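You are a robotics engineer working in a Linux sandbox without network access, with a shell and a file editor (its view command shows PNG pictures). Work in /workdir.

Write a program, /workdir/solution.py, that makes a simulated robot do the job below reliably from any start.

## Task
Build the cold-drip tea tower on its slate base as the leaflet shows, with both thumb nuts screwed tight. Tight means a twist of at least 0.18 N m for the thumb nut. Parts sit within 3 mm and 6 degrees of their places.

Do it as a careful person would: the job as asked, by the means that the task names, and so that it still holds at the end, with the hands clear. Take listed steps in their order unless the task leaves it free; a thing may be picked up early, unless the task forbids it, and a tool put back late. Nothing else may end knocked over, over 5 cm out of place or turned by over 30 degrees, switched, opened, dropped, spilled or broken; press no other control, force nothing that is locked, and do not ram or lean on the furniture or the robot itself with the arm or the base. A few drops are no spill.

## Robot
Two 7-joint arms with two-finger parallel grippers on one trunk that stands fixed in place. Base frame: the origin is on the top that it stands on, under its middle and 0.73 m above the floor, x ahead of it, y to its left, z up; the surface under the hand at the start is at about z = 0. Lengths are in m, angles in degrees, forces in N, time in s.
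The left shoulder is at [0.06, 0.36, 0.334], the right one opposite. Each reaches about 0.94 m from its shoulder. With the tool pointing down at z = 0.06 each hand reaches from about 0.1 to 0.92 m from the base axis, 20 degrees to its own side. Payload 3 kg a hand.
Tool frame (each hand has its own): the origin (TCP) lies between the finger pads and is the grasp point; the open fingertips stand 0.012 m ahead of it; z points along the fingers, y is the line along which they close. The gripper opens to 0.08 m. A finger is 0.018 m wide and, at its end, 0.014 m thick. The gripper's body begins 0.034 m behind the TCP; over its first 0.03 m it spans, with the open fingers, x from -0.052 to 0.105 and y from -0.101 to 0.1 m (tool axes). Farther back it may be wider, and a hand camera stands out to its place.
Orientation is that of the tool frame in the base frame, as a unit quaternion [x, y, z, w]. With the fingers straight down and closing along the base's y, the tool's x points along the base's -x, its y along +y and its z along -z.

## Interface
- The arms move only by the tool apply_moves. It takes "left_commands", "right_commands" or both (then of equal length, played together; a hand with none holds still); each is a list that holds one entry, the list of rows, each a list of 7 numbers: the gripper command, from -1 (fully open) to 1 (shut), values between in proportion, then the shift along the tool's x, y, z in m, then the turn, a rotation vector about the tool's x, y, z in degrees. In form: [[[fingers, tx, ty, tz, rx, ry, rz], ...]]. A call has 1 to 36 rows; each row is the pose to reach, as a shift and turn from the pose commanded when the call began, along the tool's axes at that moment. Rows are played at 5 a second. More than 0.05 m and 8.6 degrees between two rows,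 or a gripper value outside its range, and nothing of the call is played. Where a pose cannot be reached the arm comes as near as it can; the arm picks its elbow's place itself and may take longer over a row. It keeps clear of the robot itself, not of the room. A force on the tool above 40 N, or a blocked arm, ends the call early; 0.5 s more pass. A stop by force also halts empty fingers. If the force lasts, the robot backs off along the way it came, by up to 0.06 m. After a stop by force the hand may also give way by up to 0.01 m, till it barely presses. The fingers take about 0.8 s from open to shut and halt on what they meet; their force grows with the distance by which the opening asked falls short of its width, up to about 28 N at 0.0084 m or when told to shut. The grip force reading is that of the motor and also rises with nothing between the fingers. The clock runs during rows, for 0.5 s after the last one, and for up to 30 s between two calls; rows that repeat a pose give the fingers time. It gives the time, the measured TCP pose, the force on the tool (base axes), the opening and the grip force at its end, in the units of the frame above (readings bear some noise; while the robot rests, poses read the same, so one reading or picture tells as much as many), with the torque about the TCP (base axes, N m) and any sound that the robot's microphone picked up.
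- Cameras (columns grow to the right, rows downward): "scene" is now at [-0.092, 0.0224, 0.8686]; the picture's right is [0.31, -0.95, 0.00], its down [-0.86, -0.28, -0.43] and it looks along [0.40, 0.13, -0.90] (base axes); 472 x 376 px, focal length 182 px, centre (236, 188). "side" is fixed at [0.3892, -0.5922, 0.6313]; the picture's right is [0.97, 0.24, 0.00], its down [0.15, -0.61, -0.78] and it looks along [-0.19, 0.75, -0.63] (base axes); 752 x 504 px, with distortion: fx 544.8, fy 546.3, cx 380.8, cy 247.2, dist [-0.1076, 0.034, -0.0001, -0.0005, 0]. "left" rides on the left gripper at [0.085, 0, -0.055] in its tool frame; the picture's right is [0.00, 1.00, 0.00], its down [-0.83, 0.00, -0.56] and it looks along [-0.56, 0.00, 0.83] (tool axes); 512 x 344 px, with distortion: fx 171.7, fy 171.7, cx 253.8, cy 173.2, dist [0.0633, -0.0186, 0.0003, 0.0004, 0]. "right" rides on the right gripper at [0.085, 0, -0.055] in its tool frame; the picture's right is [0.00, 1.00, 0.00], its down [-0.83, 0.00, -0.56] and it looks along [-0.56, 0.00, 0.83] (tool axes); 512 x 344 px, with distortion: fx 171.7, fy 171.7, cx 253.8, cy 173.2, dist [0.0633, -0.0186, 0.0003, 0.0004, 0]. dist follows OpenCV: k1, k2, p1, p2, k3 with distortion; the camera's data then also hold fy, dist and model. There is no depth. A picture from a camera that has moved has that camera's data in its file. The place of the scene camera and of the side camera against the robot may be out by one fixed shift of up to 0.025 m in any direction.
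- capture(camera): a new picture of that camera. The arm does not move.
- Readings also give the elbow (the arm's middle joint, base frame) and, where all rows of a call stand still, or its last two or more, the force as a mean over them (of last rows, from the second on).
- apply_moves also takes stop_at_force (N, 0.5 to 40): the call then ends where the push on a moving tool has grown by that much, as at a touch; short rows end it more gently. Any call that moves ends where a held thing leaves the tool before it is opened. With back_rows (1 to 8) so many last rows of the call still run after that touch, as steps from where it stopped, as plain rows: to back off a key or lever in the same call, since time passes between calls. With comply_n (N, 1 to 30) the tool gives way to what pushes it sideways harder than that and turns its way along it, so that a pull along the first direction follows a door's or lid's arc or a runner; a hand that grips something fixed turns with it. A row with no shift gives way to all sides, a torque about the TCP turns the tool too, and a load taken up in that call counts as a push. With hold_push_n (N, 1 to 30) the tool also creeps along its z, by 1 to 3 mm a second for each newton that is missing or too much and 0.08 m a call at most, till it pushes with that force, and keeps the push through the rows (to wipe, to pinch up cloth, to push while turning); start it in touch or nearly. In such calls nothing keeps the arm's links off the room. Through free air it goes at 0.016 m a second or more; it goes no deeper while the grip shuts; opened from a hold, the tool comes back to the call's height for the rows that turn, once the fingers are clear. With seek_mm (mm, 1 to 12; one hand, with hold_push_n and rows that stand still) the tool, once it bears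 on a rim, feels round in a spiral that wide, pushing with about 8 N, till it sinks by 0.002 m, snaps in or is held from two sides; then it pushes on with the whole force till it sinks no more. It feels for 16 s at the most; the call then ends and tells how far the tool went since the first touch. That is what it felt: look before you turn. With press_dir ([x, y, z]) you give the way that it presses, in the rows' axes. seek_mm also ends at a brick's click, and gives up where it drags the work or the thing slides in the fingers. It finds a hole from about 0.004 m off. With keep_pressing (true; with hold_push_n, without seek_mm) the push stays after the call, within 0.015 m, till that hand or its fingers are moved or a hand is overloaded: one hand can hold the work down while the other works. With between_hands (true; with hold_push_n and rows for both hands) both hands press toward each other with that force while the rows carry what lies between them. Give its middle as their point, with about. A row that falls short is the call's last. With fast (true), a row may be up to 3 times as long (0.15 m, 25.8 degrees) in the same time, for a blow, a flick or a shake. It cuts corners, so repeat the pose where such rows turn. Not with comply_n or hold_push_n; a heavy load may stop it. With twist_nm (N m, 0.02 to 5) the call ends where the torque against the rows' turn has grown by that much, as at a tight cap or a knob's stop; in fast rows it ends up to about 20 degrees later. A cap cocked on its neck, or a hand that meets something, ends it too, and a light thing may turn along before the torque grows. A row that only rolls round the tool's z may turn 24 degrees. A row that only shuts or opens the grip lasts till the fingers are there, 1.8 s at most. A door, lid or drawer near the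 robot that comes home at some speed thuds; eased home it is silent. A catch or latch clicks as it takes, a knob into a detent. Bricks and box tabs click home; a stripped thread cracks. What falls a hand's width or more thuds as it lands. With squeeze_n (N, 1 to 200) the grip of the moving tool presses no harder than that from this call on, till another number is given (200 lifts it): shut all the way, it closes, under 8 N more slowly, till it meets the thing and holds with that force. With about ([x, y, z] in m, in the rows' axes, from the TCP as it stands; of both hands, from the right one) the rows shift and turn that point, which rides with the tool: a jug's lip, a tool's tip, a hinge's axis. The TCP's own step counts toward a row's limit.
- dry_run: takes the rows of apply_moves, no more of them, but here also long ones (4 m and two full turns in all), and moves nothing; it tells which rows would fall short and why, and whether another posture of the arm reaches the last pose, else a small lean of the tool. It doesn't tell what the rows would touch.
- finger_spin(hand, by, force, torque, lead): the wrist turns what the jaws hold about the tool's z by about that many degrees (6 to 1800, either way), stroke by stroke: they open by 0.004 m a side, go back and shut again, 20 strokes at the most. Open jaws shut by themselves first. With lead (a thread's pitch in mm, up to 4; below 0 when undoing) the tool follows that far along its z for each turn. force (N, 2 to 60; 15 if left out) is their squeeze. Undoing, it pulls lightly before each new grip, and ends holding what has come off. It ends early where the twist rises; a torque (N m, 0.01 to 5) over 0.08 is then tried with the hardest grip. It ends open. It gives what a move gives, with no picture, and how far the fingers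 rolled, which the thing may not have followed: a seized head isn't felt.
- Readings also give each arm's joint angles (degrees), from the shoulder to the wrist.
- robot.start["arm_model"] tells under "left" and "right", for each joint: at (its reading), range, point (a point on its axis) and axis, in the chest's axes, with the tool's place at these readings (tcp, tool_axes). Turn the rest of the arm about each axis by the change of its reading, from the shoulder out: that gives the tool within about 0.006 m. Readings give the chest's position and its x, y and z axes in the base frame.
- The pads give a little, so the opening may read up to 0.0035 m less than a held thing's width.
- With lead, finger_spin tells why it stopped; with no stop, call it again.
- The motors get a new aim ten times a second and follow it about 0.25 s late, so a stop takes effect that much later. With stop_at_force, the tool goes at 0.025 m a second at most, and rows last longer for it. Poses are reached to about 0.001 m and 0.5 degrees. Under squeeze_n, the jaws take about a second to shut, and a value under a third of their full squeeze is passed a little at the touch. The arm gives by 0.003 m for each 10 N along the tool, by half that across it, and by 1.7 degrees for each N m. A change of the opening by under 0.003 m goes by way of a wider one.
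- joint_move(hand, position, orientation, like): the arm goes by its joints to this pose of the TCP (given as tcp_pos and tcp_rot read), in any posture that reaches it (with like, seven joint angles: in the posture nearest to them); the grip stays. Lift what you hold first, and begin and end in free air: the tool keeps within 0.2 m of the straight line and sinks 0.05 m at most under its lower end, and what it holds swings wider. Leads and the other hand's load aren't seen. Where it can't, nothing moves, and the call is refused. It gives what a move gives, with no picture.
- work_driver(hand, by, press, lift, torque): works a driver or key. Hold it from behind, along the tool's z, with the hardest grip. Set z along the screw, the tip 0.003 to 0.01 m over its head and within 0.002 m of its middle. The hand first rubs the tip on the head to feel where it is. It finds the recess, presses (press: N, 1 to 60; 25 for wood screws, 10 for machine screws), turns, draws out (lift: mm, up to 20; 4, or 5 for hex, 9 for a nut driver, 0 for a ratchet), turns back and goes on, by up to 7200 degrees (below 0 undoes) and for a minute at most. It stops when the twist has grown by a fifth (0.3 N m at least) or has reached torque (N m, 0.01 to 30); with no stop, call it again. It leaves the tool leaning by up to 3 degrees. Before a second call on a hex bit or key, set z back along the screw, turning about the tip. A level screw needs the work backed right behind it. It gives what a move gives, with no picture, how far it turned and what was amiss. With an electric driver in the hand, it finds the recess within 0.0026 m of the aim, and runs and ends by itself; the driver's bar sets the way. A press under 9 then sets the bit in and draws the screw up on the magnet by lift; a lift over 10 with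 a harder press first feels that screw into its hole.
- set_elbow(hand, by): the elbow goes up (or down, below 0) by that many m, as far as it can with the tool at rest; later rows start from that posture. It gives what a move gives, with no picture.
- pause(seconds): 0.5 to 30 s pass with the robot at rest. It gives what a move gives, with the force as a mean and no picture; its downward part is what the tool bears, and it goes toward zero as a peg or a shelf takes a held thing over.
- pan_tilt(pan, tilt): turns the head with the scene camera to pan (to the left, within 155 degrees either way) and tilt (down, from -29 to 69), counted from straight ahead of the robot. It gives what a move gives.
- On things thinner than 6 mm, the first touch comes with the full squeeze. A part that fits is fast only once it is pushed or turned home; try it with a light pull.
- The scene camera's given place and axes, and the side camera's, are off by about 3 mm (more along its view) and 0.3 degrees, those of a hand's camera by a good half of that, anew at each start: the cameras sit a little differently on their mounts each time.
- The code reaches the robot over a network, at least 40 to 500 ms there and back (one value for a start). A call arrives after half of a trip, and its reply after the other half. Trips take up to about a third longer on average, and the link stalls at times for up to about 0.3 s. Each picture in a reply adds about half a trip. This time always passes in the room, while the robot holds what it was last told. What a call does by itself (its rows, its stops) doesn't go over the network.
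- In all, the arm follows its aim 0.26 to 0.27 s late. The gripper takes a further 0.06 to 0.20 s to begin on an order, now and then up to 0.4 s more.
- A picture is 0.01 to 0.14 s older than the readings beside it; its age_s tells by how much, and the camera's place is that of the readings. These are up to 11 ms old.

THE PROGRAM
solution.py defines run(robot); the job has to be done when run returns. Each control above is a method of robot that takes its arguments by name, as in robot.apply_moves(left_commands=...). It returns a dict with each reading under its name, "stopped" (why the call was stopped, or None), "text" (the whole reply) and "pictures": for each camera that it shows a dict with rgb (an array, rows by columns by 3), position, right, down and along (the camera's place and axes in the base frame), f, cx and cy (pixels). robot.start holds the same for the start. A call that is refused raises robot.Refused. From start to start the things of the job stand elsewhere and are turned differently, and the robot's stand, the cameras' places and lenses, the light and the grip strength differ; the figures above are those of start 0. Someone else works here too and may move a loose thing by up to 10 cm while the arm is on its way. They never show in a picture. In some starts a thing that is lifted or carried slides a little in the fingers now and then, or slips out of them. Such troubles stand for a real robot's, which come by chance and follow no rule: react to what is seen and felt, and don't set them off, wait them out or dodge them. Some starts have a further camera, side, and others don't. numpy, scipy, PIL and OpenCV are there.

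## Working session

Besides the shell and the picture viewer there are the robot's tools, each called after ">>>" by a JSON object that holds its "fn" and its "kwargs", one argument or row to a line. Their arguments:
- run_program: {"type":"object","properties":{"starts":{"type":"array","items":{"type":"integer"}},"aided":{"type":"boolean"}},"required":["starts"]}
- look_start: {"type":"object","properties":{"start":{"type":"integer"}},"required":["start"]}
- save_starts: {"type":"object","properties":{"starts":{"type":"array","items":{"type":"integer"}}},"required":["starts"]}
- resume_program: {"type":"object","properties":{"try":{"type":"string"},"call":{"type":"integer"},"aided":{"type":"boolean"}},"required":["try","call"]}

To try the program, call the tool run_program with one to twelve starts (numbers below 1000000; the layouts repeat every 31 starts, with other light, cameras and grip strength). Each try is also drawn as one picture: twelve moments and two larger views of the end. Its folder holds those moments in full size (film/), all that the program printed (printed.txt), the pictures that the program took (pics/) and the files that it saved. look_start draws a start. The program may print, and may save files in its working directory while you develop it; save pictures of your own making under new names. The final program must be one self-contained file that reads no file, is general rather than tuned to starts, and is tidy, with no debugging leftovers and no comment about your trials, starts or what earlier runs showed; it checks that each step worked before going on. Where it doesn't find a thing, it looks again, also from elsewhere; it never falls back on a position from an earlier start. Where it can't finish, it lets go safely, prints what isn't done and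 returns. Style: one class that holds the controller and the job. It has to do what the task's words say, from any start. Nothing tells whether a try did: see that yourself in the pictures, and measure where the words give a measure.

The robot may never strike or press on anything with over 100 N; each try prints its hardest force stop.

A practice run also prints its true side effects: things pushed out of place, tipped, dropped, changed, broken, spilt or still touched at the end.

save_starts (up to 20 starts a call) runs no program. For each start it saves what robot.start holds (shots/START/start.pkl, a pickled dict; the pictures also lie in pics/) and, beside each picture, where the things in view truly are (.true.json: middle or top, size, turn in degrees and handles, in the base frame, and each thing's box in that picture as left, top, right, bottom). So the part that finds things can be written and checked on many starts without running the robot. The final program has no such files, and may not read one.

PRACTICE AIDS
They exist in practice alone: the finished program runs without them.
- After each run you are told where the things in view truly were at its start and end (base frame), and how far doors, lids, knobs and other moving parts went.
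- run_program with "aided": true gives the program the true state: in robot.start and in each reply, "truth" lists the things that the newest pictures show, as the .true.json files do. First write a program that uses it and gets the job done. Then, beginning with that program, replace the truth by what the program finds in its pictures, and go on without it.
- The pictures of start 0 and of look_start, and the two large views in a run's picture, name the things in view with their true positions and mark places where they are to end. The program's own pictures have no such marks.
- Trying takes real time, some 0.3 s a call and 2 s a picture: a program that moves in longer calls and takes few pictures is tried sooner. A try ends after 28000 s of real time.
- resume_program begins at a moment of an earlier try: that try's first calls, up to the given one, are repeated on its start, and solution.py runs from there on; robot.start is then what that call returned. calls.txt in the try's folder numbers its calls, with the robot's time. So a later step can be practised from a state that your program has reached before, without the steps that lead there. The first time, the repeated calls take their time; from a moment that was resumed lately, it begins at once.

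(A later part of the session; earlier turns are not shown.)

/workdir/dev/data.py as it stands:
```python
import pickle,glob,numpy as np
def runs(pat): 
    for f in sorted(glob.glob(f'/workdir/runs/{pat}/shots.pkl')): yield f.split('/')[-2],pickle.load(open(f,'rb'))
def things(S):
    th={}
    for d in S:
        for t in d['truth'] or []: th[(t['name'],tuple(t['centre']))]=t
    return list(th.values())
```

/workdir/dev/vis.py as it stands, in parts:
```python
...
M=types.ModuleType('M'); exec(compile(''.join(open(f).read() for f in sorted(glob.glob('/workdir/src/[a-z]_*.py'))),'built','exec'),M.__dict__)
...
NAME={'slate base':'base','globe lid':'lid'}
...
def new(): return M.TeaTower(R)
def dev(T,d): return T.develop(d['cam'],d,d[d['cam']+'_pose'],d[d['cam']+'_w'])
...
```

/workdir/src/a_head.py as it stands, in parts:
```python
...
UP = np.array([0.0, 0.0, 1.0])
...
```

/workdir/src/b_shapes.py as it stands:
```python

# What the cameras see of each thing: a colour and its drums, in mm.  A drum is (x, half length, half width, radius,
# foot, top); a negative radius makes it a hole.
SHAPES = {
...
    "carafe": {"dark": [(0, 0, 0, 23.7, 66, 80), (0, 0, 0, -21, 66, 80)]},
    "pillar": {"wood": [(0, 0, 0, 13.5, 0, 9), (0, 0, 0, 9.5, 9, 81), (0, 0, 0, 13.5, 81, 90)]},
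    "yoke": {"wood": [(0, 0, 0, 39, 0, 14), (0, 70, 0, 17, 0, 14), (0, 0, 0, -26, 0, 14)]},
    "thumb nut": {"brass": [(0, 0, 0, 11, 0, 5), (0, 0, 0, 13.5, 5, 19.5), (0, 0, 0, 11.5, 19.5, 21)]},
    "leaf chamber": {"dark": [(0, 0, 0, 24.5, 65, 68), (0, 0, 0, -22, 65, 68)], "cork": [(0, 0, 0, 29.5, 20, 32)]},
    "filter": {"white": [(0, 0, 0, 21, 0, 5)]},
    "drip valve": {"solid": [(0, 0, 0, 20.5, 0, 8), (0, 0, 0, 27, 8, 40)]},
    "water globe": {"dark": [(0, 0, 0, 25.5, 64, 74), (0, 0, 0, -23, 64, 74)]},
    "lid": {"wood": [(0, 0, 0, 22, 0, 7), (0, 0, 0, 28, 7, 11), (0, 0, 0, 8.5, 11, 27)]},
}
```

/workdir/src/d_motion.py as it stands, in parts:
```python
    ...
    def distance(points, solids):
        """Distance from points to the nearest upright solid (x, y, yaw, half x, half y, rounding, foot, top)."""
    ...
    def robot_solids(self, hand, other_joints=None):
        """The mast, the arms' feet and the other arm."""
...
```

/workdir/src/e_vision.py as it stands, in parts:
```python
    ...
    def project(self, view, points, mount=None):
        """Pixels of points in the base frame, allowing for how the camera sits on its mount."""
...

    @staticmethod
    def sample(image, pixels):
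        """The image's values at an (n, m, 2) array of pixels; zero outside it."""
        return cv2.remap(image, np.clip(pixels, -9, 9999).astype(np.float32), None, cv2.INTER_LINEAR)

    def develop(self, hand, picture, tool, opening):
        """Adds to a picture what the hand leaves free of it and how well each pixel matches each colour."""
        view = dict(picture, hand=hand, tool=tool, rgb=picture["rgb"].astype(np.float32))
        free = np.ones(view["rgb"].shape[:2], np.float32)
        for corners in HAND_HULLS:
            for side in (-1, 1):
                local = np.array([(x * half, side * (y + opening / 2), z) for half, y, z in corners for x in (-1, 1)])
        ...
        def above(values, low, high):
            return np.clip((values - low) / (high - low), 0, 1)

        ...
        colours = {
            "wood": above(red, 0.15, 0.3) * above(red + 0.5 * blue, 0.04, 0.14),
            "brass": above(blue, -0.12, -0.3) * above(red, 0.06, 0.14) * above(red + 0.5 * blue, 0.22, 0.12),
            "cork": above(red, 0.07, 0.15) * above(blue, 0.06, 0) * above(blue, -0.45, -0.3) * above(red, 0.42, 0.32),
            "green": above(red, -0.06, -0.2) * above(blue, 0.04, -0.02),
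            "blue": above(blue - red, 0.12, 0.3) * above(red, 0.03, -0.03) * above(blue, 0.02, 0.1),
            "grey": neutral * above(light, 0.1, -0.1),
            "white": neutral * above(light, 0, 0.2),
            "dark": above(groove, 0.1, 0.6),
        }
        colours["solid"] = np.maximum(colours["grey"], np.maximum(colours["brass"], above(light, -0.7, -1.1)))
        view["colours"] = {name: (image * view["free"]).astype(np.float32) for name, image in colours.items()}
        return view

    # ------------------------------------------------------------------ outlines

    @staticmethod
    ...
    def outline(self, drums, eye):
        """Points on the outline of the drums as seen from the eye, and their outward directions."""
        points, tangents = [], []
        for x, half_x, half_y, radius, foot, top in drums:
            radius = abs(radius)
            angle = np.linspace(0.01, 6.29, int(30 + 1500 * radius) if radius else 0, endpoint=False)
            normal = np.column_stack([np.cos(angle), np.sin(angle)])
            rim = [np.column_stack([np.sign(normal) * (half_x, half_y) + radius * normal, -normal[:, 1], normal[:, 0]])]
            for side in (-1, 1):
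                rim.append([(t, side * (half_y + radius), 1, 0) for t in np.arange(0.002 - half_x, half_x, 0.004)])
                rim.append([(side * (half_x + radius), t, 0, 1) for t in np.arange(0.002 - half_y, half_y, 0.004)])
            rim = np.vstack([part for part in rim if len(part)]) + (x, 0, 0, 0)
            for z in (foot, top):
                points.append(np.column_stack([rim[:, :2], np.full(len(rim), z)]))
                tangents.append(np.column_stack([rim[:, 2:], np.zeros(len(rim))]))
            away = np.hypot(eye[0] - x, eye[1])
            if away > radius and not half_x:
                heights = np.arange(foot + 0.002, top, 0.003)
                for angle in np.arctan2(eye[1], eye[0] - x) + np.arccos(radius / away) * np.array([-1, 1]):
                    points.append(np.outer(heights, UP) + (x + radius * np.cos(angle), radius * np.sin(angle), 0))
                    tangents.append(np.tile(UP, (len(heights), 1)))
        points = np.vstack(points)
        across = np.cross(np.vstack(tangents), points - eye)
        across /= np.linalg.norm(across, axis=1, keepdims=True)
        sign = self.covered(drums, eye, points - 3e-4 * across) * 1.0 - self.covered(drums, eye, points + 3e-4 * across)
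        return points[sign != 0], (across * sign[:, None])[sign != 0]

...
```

```bash
cd /workdir; cat >> src/b_shapes.py <<'E'
# How each thing is told from the rest: the step of the search in mm, the yaws to try, and level loops of
# (colour, share of the loop that shows it, or below 0 that must not, x, half length, half width, radius, height).
SIGNS = {
    "base": (12, range(0, 180, 12), [("grey", .8, 0, 90, 50, 0, 20), ("grey", -.6, 0, 100, 60, 12, 12)]),
    "leaflet": (10, range(-12, 13, 3), [("paper", .9, -88, 0, 205, 0, 14), ("paper", -.8, -106, 0, 205, 0, 0),
                                        ("paper", .9, -50, 0, 205, 0, 80)]),
    "carafe": (4, [0], [("dark", .8, 0, 0, 0, 22.5, 76), ("dark", -.9, 0, 0, 0, 11, 76), ("green", .3, 0, 0, 0, 23, 71),
                        ("blue", -.4, 0, 0, 0, 23, 71), ("wood", -.5, 0, 0, 0, 22.5, 76)]),
    "pillar": (5, [0], [("wood", .9, 0, 0, 0, 9, 88), ("wood", .9, 0, 0, 0, 4, 60), ("wood", .9, 0, 0, 0, 4, 30),
                        ("wood", .9, 0, 0, 0, 8, 5), ("wood", -.9, 0, 0, 0, 21, 88), ("wood", -.9, 0, 0, 0, 26, 5)]),
    "yoke": (7, range(0, 180, 12), [("wood", .9, 0, 0, 0, 32.5, 12), ("wood", -.8, 0, 0, 0, 10, 7),
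                                    ("wood", .9, -62, 16, 0, 8, 12), ("wood", .9, 62, 16, 0, 8, 12),
                                    ("wood", -.6, 0, 50, 0, 52, 7)]),
    "thumb nut": (5, [0], [("brass", .9, 0, 0, 0, 3, 15), ("brass", .9, 0, 0, 0, 9.5, 15), ("brass", -.5, 0, 0, 0, 24, 12),
                           ("grey", -.7, 0, 0, 0, 24, 12)]),
    "leaf chamber": (4, [0], [("dark", .7, 0, 0, 0, 23.5, 66), ("cork", .5, 0, 0, 0, 27.5, 27), ("cork", -.8, 0, 0, 0, 39, 27),
                              ("wood", -.4, 0, 0, 0, 23.5, 66), ("grey", -.6, 0, 0, 0, 20, 40), ("wood", -.4, 0, 0, 0, 10, 27)]),
    "filter": (6, [0], [("white", .8, 0, 0, 0, 15, 5), ("white", -.6, 0, 0, 0, 29, 3)]),
    "drip valve": (6, [0], [("grey", .8, 0, 0, 0, 21, 40), ("grey", .8, 0, 0, 0, 9, 40), ("grey", -.6, 0, 0, 0, 36, 38),
                            ("solid", .9, 0, 0, 0, 21, 14)]),
    "water globe": (4, [0], [("dark", .7, 0, 0, 0, 24.5, 71), ("dark", -.9, 0, 0, 0, 12, 71), ("blue", .25, 0, 0, 0, 25, 68),
                             ("green", -.6, 0, 0, 0, 25, 68), ("wood", -.5, 0, 0, 0, 24.5, 71)]),
    "lid": (6, [0], [("wood", .9, 0, 0, 0, 22, 11), ("wood", .9, 0, 0, 0, 9, 11), ("wood", -.6, 0, 0, 0, 38, 9)]),
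}
E
python3 - <<'E'
s=open('src/e_vision.py').read()
a=s.index('            radius = abs(radius)\n'); b=s.index('            for z in (foot, top):')
s=s[:a]+'''            radius = abs(radius)
            rim = self.loop(x, half_x, half_y, radius, int(30 + 1500 * radius + 1000 * (half_x + half_y)))
            along = np.roll(rim, 1, axis=0) - np.roll(rim, -1, axis=0)
'''+s[b:]
s=s.replace('np.column_stack([rim[:, :2], np.full(len(rim), z)])','rim + z * UP').replace('tangents.append(np.column_stack([rim[:, 2:], np.zeros(len(rim))]))','tangents.append(along)')
s=s.replace('''    @staticmethod
    def covered(''','''    @staticmethod
    def loop(x, half_x, half_y, radius, count):
        """Evenly spaced points round a rectangle with rounded corners, in the plane z = 0."""
        angle = np.linspace(0.001, 2 * np.pi + 0.001, 241)
        normal = np.column_stack([np.cos(angle), np.sin(angle), 0 * angle])
        path = np.sign(normal) * (half_x, half_y, 0) + radius * normal + (x, 0, 0)
        length = np.r_[0, np.cumsum(np.linalg.norm(np.diff(path, axis=0), axis=1))]
        return np.column_stack([np.interp((np.arange(count) + 0.3) / count * length[-1], length, c) for c in path.T])

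    @staticmethod
    def covered(''')
s=s.replace('''            "dark": above(''','''            "paper": above(red, 0.04, 0.09) * above(red, 0.3, 0.22) * above(blue, -0.06, 0),
            "dark": above(''')
s=s.replace('''    # ------------------------------------------------------------------ outlines
''','''    def likeness(self, kind, views, spots, foot=0.0):
        """How much the pictures look like the thing at each of the spots (x, y, yaw), and how many of them show it."""
        cos, sin = (f(np.radians(spots[:, 2:])).astype(np.float32) for f in (np.cos, np.sin))
        product, shown = np.ones((len(views), len(spots))), np.ones((len(views), len(spots)))
        for colour, share, *sizes in SIGNS[kind][2]:
            x, half_x, half_y, radius, height = np.array(sizes) / 1000
            loop = self.loop(x, half_x, half_y, radius, int(6 + 250 * (radius + half_x + half_y))).astype(np.float32)
            points = np.empty((len(spots), len(loop), 3), np.float32)
            points[..., 0] = spots[:, :1] + cos * loop[:, 0] - sin * loop[:, 1]
            points[..., 1] = spots[:, 1:2] + sin * loop[:, 0] + cos * loop[:, 1]
            points[..., 2] = foot + height
            for i, view in enumerate(views):
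                pixels = self.project(view, points)
                free = self.sample(view["free"], pixels).sum(1)
                mean = self.sample(view["colours"][colour], pixels).sum(1) / (free + 1e-3)
                product[i] *= np.clip(mean / share + (share < 0), 0.04, 1)
                shown[i] = np.minimum(shown[i], (free / len(loop)) ** 2)
        count = shown.sum(0)
        return (np.sqrt(product) * shown).sum(0) / (count + 0.15), count

    def search(self, kind, views, window, avoid=(), count=1):
        """The likeliest spots for the thing in a window (left, right, low y, high y), as (likeness, spot)."""
        step, yaws, _ = SIGNS[kind]
        step /= 1000
        grid = np.stack(np.meshgrid(np.arange(window[0], window[1], step), np.arange(window[2], window[3], step), yaws), -1)
        spots = grid.reshape(-1, 3)
        spots = spots[self.distance(spots * (1, 1, 0) + 0.005 * UP, avoid) > 0.008]
        scores = np.concatenate([self.likeness(kind, views, part)[0] for part in np.array_split(spots, len(spots) // 3000 + 1)])
        fine = np.linspace(-1, 1, 7)
        nudges = np.stack(np.meshgrid(fine * step, fine * step, fine * (yaws[1] - yaws[0]) if yaws[1:] else 0), -1).reshape(-1, 3)
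        found = []
        for _ in range(count + 2):
            near = spots[np.argmax(scores)] + nudges
            values = self.likeness(kind, views, near)[0]
            spot = np.average(near, axis=0, weights=np.exp(60 * (values - values.max())))
            found.append((values.max(), spot))
            scores[np.linalg.norm(spots[:, :2] - spot[:2], axis=1) < 0.027] = 0
        return sorted(found, key=lambda item: -item[0])[:count]

    # ------------------------------------------------------------------ outlines
''')
open('src/e_vision.py','w').write(s)
E
cat > tmp/det.py <<'E'
import sys; sys.path.insert(0,'dev')
from vis import *
kinds=sys.argv[2:] or list(M.SIGNS); R_={}
for name,S in runs(sys.argv[1]):
    T=new(); TT=things(S); V=[dev(T,d) for d in S if d['tag']=='survey']
    lf=[t for t in TT if t['name']=='leaflet'][0]
    avoid=T.robot_solids('left')[:19]
    for k in kinds:
        tr=[t for t in TT if NAME.get(t['name'],t['name'])==k]; t0=time.time()
        f=T.search(k,V,(-.08,.72,-.5,.68) if k!='leaflet' else (.45,.8,-.35,.55),avoid+([] if k=='leaflet' else [(*lf['centre'][:2],lf['yaw'],.21,.0965,0,0,1)]),len(tr)+1)
        for i,(s,p) in enumerate(f):
            d=min(np.linalg.norm(p[:2]-t['centre'][:2]) for t in tr)
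            if i<len(tr):
                dy=(p[2]-tr[0]['yaw']-90*(k=='leaflet')+90)%180-90 if k in('base','yoke','leaflet') else 0
                R_.setdefault(k,[]).append((s,d*1000,abs(dy),f[-1][0],time.time()-t0,*((p[:2]-tr[0]['centre'][:2])*1000*(len(tr)==1))))
                if d>.012 or s<.4: print('BAD',name,k,round(s,2),p,tr[0]['centre'])
            elif s>.35 and k not in('base','leaflet'): print('  rival',name,k,round(s,2),p,min(TT,key=lambda t:np.linalg.norm(p[:2]-t['centre'][:2]))['name'])
for k,v in R_.items():
    v=np.array(v); print(f'{k:13s} score',np.percentile(v[:,0],[0,20,50]),'err',np.percentile(v[:,1],[50,100]),'yaw',v[:,2].max().round(1),'rival',np.percentile(v[:,3],[50,100]),'t',v[:,4].mean().round(2),v[:,5:].mean(0),v[:,5:].std(0))
E
time python3 tmp/det.py '008_start1*'
```

```text
BAD 008_start10 leaflet 0.91 [ 0.59 -0.04  2.24] [0.594, -0.062, 0.133]
  rival 008_start10 pillar 0.38 [ 0.71 -0.33  0.  ] leaflet
  rival 008_start10 yoke 0.39 [-0.08  0.64 25.67] carafe
  rival 008_start10 thumb nut 0.72 [ 0.68 -0.42  0.  ] leaflet
  rival 008_start10 leaf chamber 0.41 [ 0.71 -0.21  0.  ] leaflet
  rival 008_start10 filter 0.73 [0.71 0.15 0.  ] leaflet
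  rival 008_start10 drip valve 0.54 [0.27 0.02 0.  ] slate base
  rival 008_start10 water globe 0.38 [ 0.07 -0.03  0.  ] globe lid
  rival 008_start10 lid 0.73 [0.43 0.25 0.  ] yoke
BAD 008_start13 leaflet 0.93 [ 0.64  0.21 -1.22] [0.644, 0.187, 0.133]
  rival 008_start13 pillar 0.36 [ 0.1  -0.44  0.  ] globe lid
  rival 008_start13 yoke 0.39 [ 0.64 -0.45  2.63] water globe
  rival 008_start13 thumb nut 0.74 [ 0.25 -0.44  0.  ] globe lid
  rival 008_start13 leaf chamber 0.38 [0.23 0.54 0.  ] leaf chamber
  rival 008_start13 filter 0.63 [ 0.05 -0.27  0.  ] globe lid
  rival 008_start13 drip valve 0.53 [0.25 0.25 0.  ] slate base
  rival 008_start13 water globe 0.41 [ 0.1  -0.48  0.  ] globe lid
  rival 008_start13 lid 0.73 [0.49 0.44 0.  ] yoke
BAD 008_start14 leaflet 0.93 [ 0.64  0.12 -1.02] [0.643, 0.107, 0.133]
  rival 008_start14 pillar 0.36 [0.46 0.19 0.  ] yoke
  rival 008_start14 yoke 0.41 [-0.05  0.67 66.77] carafe
  rival 008_start14 thumb nut 0.71 [-0.07  0.12  0.  ] pillar
  rival 008_start14 filter 0.61 [ 0.06 -0.28  0.  ] pillar
  rival 008_start14 drip valve 0.48 [0.19 0.09 0.  ] slate base
  rival 008_start14 lid 0.74 [0.45 0.32 0.  ] yoke
BAD 008_start16 leaflet 0.92 [ 0.64  0.07 -1.86] [0.64, 0.055, 0.133]
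  rival 008_start16 yoke 0.39 [-0.05  0.67 67.85] carafe
  rival 008_start16 thumb nut 0.71 [-0.07 -0.25  0.  ] drip valve
  rival 008_start16 filter 0.63 [ 0.06 -0.28  0.  ] drip valve
  rival 008_start16 drip valve 0.52 [0.39 0.18 0.  ] slate base
  rival 008_start16 water globe 0.39 [ 0.06 -0.03  0.  ] drip valve
  rival 008_start16 lid 0.76 [0.45 0.43 0.  ] yoke
BAD 008_start17 leaflet 0.93 [ 0.64  0.1  -0.58] [0.643, 0.082, 0.133]
  rival 008_start17 yoke 0.39 [-0.06  0.67 67.98] leaf chamber
  rival 008_start17 thumb nut 0.69 [-0.07 -0.25  0.  ] drip valve
  rival 008_start17 filter 0.59 [ 0.06 -0.28  0.  ] drip valve
  rival 008_start17 drip valve 0.54 [0.24 0.09 0.  ] slate base
  rival 008_start17 lid 0.72 [0.45 0.41 0.  ] yoke
BAD 008_start19 leaflet 0.93 [0.6  0.09 1.08] [0.597, 0.055, 0.133]
  rival 008_start19 pillar 0.42 [0.44 0.32 0.  ] yoke
  rival 008_start19 yoke 0.41 [-0.05  0.67 67.51] leaf chamber
  rival 008_start19 thumb nut 0.7 [-0.07  0.13  0.  ] thumb nut
  rival 008_start19 leaf chamber 0.43 [0.71 0.11 0.  ] leaflet
  rival 008_start19 filter 0.64 [ 0.05 -0.28  0.  ] drip valve
  rival 008_start19 drip valve 0.54 [0.32 0.07 0.  ] slate base
  rival 008_start19 lid 0.74 [0.5  0.43 0.  ] yoke
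base          score [0.96 0.97 0.97] err [2.37 4.11] yaw 0.7 rival [0.82 0.86] t 2.85 [-0.86 -1.34] [0.67 2.17]
leaflet       score [0.91 0.92 0.93] err [20.05 33.79] yaw 0.4 rival [0.92 0.93] t 1.78 [-1.23 20.68] [1.16 6.78]
carafe        score [0.67 0.76 0.8 ] err [1.58 2.74] yaw 0.0 rival [0.27 0.33] t 1.02 [ 0.09 -0.82] [1.21 1.02]
pillar        score [0.73 0.76 0.8 ] err [1.11 2.05] yaw 0.0 rival [0.36 0.42] t 0.68 [0. 0.] [0. 0.]
yoke          score [0.93 0.95 0.96] err [0.94 2.4 ] yaw 0.7 rival [0.39 0.41] t 7.21 [ 0.13 -0.09] [0.44 1.18]
thumb nut     score [0.85 0.95 0.97] err [2.11 4.12] yaw 0.0 rival [0.71 0.74] t 0.5 [0. 0.] [0. 0.]
leaf chamber  score [0.79 0.8  0.88] err [1.64 4.27] yaw 0.0 rival [0.36 0.43] t 1.32 [ 0.6  -1.08] [0.84 1.75]
filter        score [0.92 0.95 0.96] err [1.75 3.  ] yaw 0.0 rival [0.63 0.73] t 0.2 [ 0.23 -0.96] [0.69 1.64]
drip valve    score [0.87 0.95 0.96] err [1.55 2.78] yaw 0.0 rival [0.53 0.54] t 0.4 [0.75 0.12] [1.03 1.37]
water globe   score [0.5  0.54 0.62] err [1.17 2.88] yaw 0.0 rival [0.36 0.41] t 1.05 [-0.07 -0.45] [1.44 1.09]
lid           score [0.92 0.93 0.96] err [1.42 2.25] yaw 0.0 rival [0.73 0.76] t 0.31 [0.08 0.39] [0.69 1.22]
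real	1m45.852s
user	1m48.204s
sys	0m2.503s
```

```bash
cd /workdir && ls -la . src dev tmp runs && cat src/a_head.py src/b_shapes.py src/c_init.py
```

```text
.:
total 56
drwxr-xr-x  9 agent agent  4096 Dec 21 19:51 .
drwxr-xr-x 22 root  root   4096 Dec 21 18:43 ..
drwxr-xr-x  2 agent agent  4096 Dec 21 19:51 dev
drwxr-xr-x  2 agent agent  4096 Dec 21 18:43 pics
drwxr-xr-x 24 agent agent  4096 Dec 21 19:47 runs
drwxr-xr-x 33 agent agent  4096 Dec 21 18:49 shots
-rw-r--r--  1 agent agent 17534 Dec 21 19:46 solution.py
drwxr-xr-x  2 agent agent  4096 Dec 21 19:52 src
drwxr-xr-x  3 agent agent  4096 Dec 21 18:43 start0
drwxr-xr-x  2 agent agent  4096 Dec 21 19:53 tmp

dev:
total 76
drwxr-xr-x 2 agent agent  4096 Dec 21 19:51 .
drwxr-xr-x 9 agent agent  4096 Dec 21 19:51 ..
-rw-r--r-- 1 agent agent  7767 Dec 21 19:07 aided1.py
-rwxr-xr-x 1 agent agent    63 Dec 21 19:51 build.sh
-rw-r--r-- 1 agent agent   304 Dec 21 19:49 data.py
-rw-r--r-- 1 agent agent  1854 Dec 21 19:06 fake.py
-rw-r--r-- 1 agent agent  2269 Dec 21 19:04 geo.py
-rw-r--r-- 1 agent agent  2480 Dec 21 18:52 lib0.py
-rw-r--r-- 1 agent agent 15037 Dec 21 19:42 motion.py
-rwxr-xr-x 1 agent agent   238 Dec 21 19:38 pr.sh
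-rw-r--r-- 1 agent agent   745 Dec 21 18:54 sheet.py
-rw-r--r-- 1 agent agent   693 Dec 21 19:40 ss.py
-rw-r--r-- 1 agent agent  2497 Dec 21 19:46 survey1.py
-rw-r--r-- 1 agent agent   258 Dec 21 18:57 truth.py
-rw-r--r-- 1 agent agent  1570 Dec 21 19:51 vis.py

runs:
total 96
drwxr-xr-x 24 agent agent 4096 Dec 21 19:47 .
drwxr-xr-x  9 agent agent 4096 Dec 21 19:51 ..
drwxr-xr-x  3 agent agent 4096 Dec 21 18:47 002_start1
drwxr-xr-x  4 agent agent 4096 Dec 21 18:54 004_start0
drwxr-xr-x  4 agent agent 4096 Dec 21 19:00 005_start0
drwxr-xr-x  4 agent agent 4096 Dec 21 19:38 006_start11
drwxr-xr-x  4 agent agent 4096 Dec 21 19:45 007_start0
drwxr-xr-x  4 agent agent 4096 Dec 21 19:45 007_start1
drwxr-xr-x  4 agent agent 4096 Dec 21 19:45 007_start2
drwxr-xr-x  4 agent agent 4096 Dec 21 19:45 007_start3
drwxr-xr-x  4 agent agent 4096 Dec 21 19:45 007_start4
drwxr-xr-x  4 agent agent 4096 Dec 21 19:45 007_start5
drwxr-xr-x  4 agent agent 4096 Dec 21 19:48 008_start10
drwxr-xr-x  4 agent agent 4096 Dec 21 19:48 008_start13
drwxr-xr-x  4 agent agent 4096 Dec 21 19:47 008_start14
drwxr-xr-x  4 agent agent 4096 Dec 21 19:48 008_start16
drwxr-xr-x  4 agent agent 4096 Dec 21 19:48 008_start17
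drwxr-xr-x  4 agent agent 4096 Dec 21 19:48 008_start19
drwxr-xr-x  4 agent agent 4096 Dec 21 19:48 008_start22
drwxr-xr-x  4 agent agent 4096 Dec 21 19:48 008_start24
drwxr-xr-x  4 agent agent 4096 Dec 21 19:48 008_start27
drwxr-xr-x  4 agent agent 4096 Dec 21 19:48 008_start30
drwxr-xr-x  4 agent agent 4096 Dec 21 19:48 008_start7
drwxr-xr-x  4 agent agent 4096 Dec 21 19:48 008_start9

src:
total 52
drwxr-xr-x 2 agent agent  4096 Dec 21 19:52 .
drwxr-xr-x 9 agent agent  4096 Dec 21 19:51 ..
-rw-r--r-- 1 agent agent  2065 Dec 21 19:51 a_head.py
-rw-r--r-- 1 agent agent  3434 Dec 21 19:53 b_shapes.py
-rw-r--r-- 1 agent agent   355 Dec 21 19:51 c_init.py
-rw-r--r-- 1 agent agent 13190 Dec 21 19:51 d_motion.py
-rw-r--r-- 1 agent agent 13849 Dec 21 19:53 e_vision.py

tmp:
total 28012
drwxr-xr-x 2 agent agent    4096 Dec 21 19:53 .
drwxr-xr-x 9 agent agent    4096 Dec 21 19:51 ..
-rw-r--r-- 1 agent agent 2185137 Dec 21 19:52 a.png
-rw-r--r-- 1 agent agent 3893111 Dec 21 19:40 b.png
-rw-r--r-- 1 agent agent 4015930 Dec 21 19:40 c.png
-rw-r--r-- 1 agent agent    2919 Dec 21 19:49 col.py
-rw-r--r-- 1 agent agent  875844 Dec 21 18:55 d.png
-rw-r--r-- 1 agent agent    1441 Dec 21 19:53 det.py
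-rw-r--r-- 1 agent agent 1232036 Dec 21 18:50 l1.png
-rw-r--r-- 1 agent agent 3498299 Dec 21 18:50 lefts.png
-rw-r--r-- 1 agent agent 4117643 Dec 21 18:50 scenes.png
-rw-r--r-- 1 agent agent 1065693 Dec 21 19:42 shots.pkl
-rw-r--r-- 1 agent agent 1287903 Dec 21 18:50 side0.png
-rw-r--r-- 1 agent agent 1471164 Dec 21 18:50 side1.png
-rw-r--r-- 1 agent agent 1457957 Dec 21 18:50 side2.png
-rw-r--r-- 1 agent agent 3535966 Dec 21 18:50 sides.png
-rw-r--r-- 1 agent agent     758 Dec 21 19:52 t.py
"""Builds the cold-drip tea tower with two arms and their hand cameras."""
import cv2
import numpy as np
from scipy.spatial.transform import Rotation

HANDS = ("left", "right")
SIDE = {"left": 1.0, "right": -1.0}
SHOULDER = {hand: np.array([0.06, 0.36 * SIDE[hand], 0.334]) for hand in HANDS}
LINKS = np.array([(0, 0, 0), (0, 0, 0), (0, 0, .316), (.0825, 0, 0), (-.0825, 0, .384), (0, 0, 0), (-.088, 0, .207)])
UP = np.array([0.0, 0.0, 1.0])

# Balls that cover an arm: link, centre in the link's frame, radius.  Link 6 is the tool.
ARM_BALLS = (
    [(0, 0, y, 0, .066) for y in (-.065, .065)]
    + [(2, 0, 0, z, .066) for z in (-.2, -.1)]
    + [(3, 0, y, 0, .068) for y in (-.05, .05)]
    + [(4, 0, 0, z, .07) for z in (-.3, -.22)]
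    + [(4, 0, y, z, r) for y, z, r in ((.04, -.14, .06), (.07, -.07, .055), (.075, 0, .062), (0, 0, .062))]
    + [(5, -.088, 0, z, .058) for z in (-.01, .035)]
    + [(6, 0, 0, -.14, .05), (6, 0, .07, -.138, .034), (6, 0, -.07, -.138, .034)]
    + [(6, 0, y, -.098, .032) for y in np.linspace(-.075, .075, 7)]
    + [(6, 0, y, -.07, .025) for y in np.linspace(-.08, .08, 7)]
    + [(6, x, y, -.044, .01) for x in (-.011, .011) for y in np.linspace(-.092, .092, 14)]
    + [(6, -.037, y, z, .018) for y in (-.018, .018) for z in (-.072, -.095)]
    + [(6, .094, 0, -.068, .025), (6, .065, 0, -.085, .012), (6, .045, 0, -.096, .012)]
)
# Balls of one finger: distance from its pad, place along the tool's z, radius.
FINGER_BALLS = ((.007, .004, .008), (.009, -.006, .009), (.014, -.017, .011), (.015, -.027, .012))
# Convex pieces of one finger as its camera sees them; a corner is (half width, distance from the pad, tool z).
HAND_HULLS = (((.0095, 0, .0125), (.0095, .0145, .0125), (.0095, 0, -.007), (.0095, .0145, -.007)),
              ((.0095, .008, -.005), (.0095, .0145, -.005), (.011, .016, -.028), (.011, .027, -.026)),
              ((.011, .002, -.03), (.011, .027, -.026), (.011, 0, -.038), (.011, .027, -.038)))
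PALM_EDGE = np.array([0.018, 0, -0.0365])
MOUNT_SLACK = np.array([.002, .002, .002, .003, .003, .003])

# What the cameras see of each thing: a colour and its drums, in mm.  A drum is (x, half length, half width, radius,
# foot, top); a negative radius makes it a hole.
SHAPES = {
    "base": {"grey": [(0, 99.7, 59.8, 0, 0, 20)],
             "brass": [(0, 0, 0, 36.4, 22, 23), (0, 0, 0, -33.6, 22, 23), (-70, 0, 0, 3.7, 20, 138), (70, 0, 0, 3.7, 20, 138)]},
    "carafe": {"dark": [(0, 0, 0, 23.7, 66, 80), (0, 0, 0, -21, 66, 80)]},
    "pillar": {"wood": [(0, 0, 0, 13.5, 0, 9), (0, 0, 0, 9.5, 9, 81), (0, 0, 0, 13.5, 81, 90)]},
    "yoke": {"wood": [(0, 0, 0, 39, 0, 14), (0, 70, 0, 17, 0, 14), (0, 0, 0, -26, 0, 14)]},
    "thumb nut": {"brass": [(0, 0, 0, 11, 0, 5), (0, 0, 0, 13.5, 5, 19.5), (0, 0, 0, 11.5, 19.5, 21)]},
    "leaf chamber": {"dark": [(0, 0, 0, 24.5, 65, 68), (0, 0, 0, -22, 65, 68)], "cork": [(0, 0, 0, 29.5, 20, 32)]},
    "filter": {"white": [(0, 0, 0, 21, 0, 5)]},
    "drip valve": {"solid": [(0, 0, 0, 20.5, 0, 8), (0, 0, 0, 27, 8, 40)]},
    "water globe": {"dark": [(0, 0, 0, 25.5, 64, 74), (0, 0, 0, -23, 64, 74)]},
    "lid": {"wood": [(0, 0, 0, 22, 0, 7), (0, 0, 0, 28, 7, 11), (0, 0, 0, 8.5, 11, 27)]},
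}
# How each thing is told from the rest: the step of the search in mm, the yaws to try, and level loops of
# (colour, share of the loop that shows it, or below 0 that must not, x, half length, half width, radius, height).
SIGNS = {
    "base": (12, range(0, 180, 12), [("grey", .8, 0, 90, 50, 0, 20), ("grey", -.6, 0, 100, 60, 12, 12)]),
    "leaflet": (10, range(-12, 13, 3), [("paper", .9, -88, 0, 205, 0, 14), ("paper", -.8, -106, 0, 205, 0, 0),
                                        ("paper", .9, -50, 0, 205, 0, 80)]),
    "carafe": (4, [0], [("dark", .8, 0, 0, 0, 22.5, 76), ("dark", -.9, 0, 0, 0, 11, 76), ("green", .3, 0, 0, 0, 23, 71),
                        ("blue", -.4, 0, 0, 0, 23, 71), ("wood", -.5, 0, 0, 0, 22.5, 76)]),
    "pillar": (5, [0], [("wood", .9, 0, 0, 0, 9, 88), ("wood", .9, 0, 0, 0, 4, 60), ("wood", .9, 0, 0, 0, 4, 30),
                        ("wood", .9, 0, 0, 0, 8, 5), ("wood", -.9, 0, 0, 0, 21, 88), ("wood", -.9, 0, 0, 0, 26, 5)]),
    "yoke": (7, range(0, 180, 12), [("wood", .9, 0, 0, 0, 32.5, 12), ("wood", -.8, 0, 0, 0, 10, 7),
                                    ("wood", .9, -62, 16, 0, 8, 12), ("wood", .9, 62, 16, 0, 8, 12),
                                    ("wood", -.6, 0, 50, 0, 52, 7)]),
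    "thumb nut": (5, [0], [("brass", .9, 0, 0, 0, 3, 15), ("brass", .9, 0, 0, 0, 9.5, 15), ("brass", -.5, 0, 0, 0, 24, 12),
                           ("grey", -.7, 0, 0, 0, 24, 12)]),
    "leaf chamber": (4, [0], [("dark", .7, 0, 0, 0, 23.5, 66), ("cork", .5, 0, 0, 0, 27.5, 27), ("cork", -.8, 0, 0, 0, 39, 27),
                              ("wood", -.4, 0, 0, 0, 23.5, 66), ("grey", -.6, 0, 0, 0, 20, 40), ("wood", -.4, 0, 0, 0, 10, 27)]),
    "filter": (6, [0], [("white", .8, 0, 0, 0, 15, 5), ("white", -.6, 0, 0, 0, 29, 3)]),
    "drip valve": (6, [0], [("grey", .8, 0, 0, 0, 21, 40), ("grey", .8, 0, 0, 0, 9, 40), ("grey", -.6, 0, 0, 0, 36, 38),
                            ("solid", .9, 0, 0, 0, 21, 14)]),
    "water globe": (4, [0], [("dark", .7, 0, 0, 0, 24.5, 71), ("dark", -.9, 0, 0, 0, 12, 71), ("blue", .25, 0, 0, 0, 25, 68),
                             ("green", -.6, 0, 0, 0, 25, 68), ("wood", -.5, 0, 0, 0, 24.5, 71)]),
    "lid": (6, [0], [("wood", .9, 0, 0, 0, 22, 11), ("wood", .9, 0, 0, 0, 9, 11), ("wood", -.6, 0, 0, 0, 38, 9)]),
}


class TeaTower:
    def __init__(self, robot):
        self.robot = robot
        self.state = dict(robot.start)
        self.limits = np.radians(robot.start["arm_model"]["left"]["range"])
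        self.opening = {hand: 0.08 for hand in HANDS}
        self.load = {hand: None for hand in HANDS}
        self.mount = {hand: np.zeros(6) for hand in HANDS}
```

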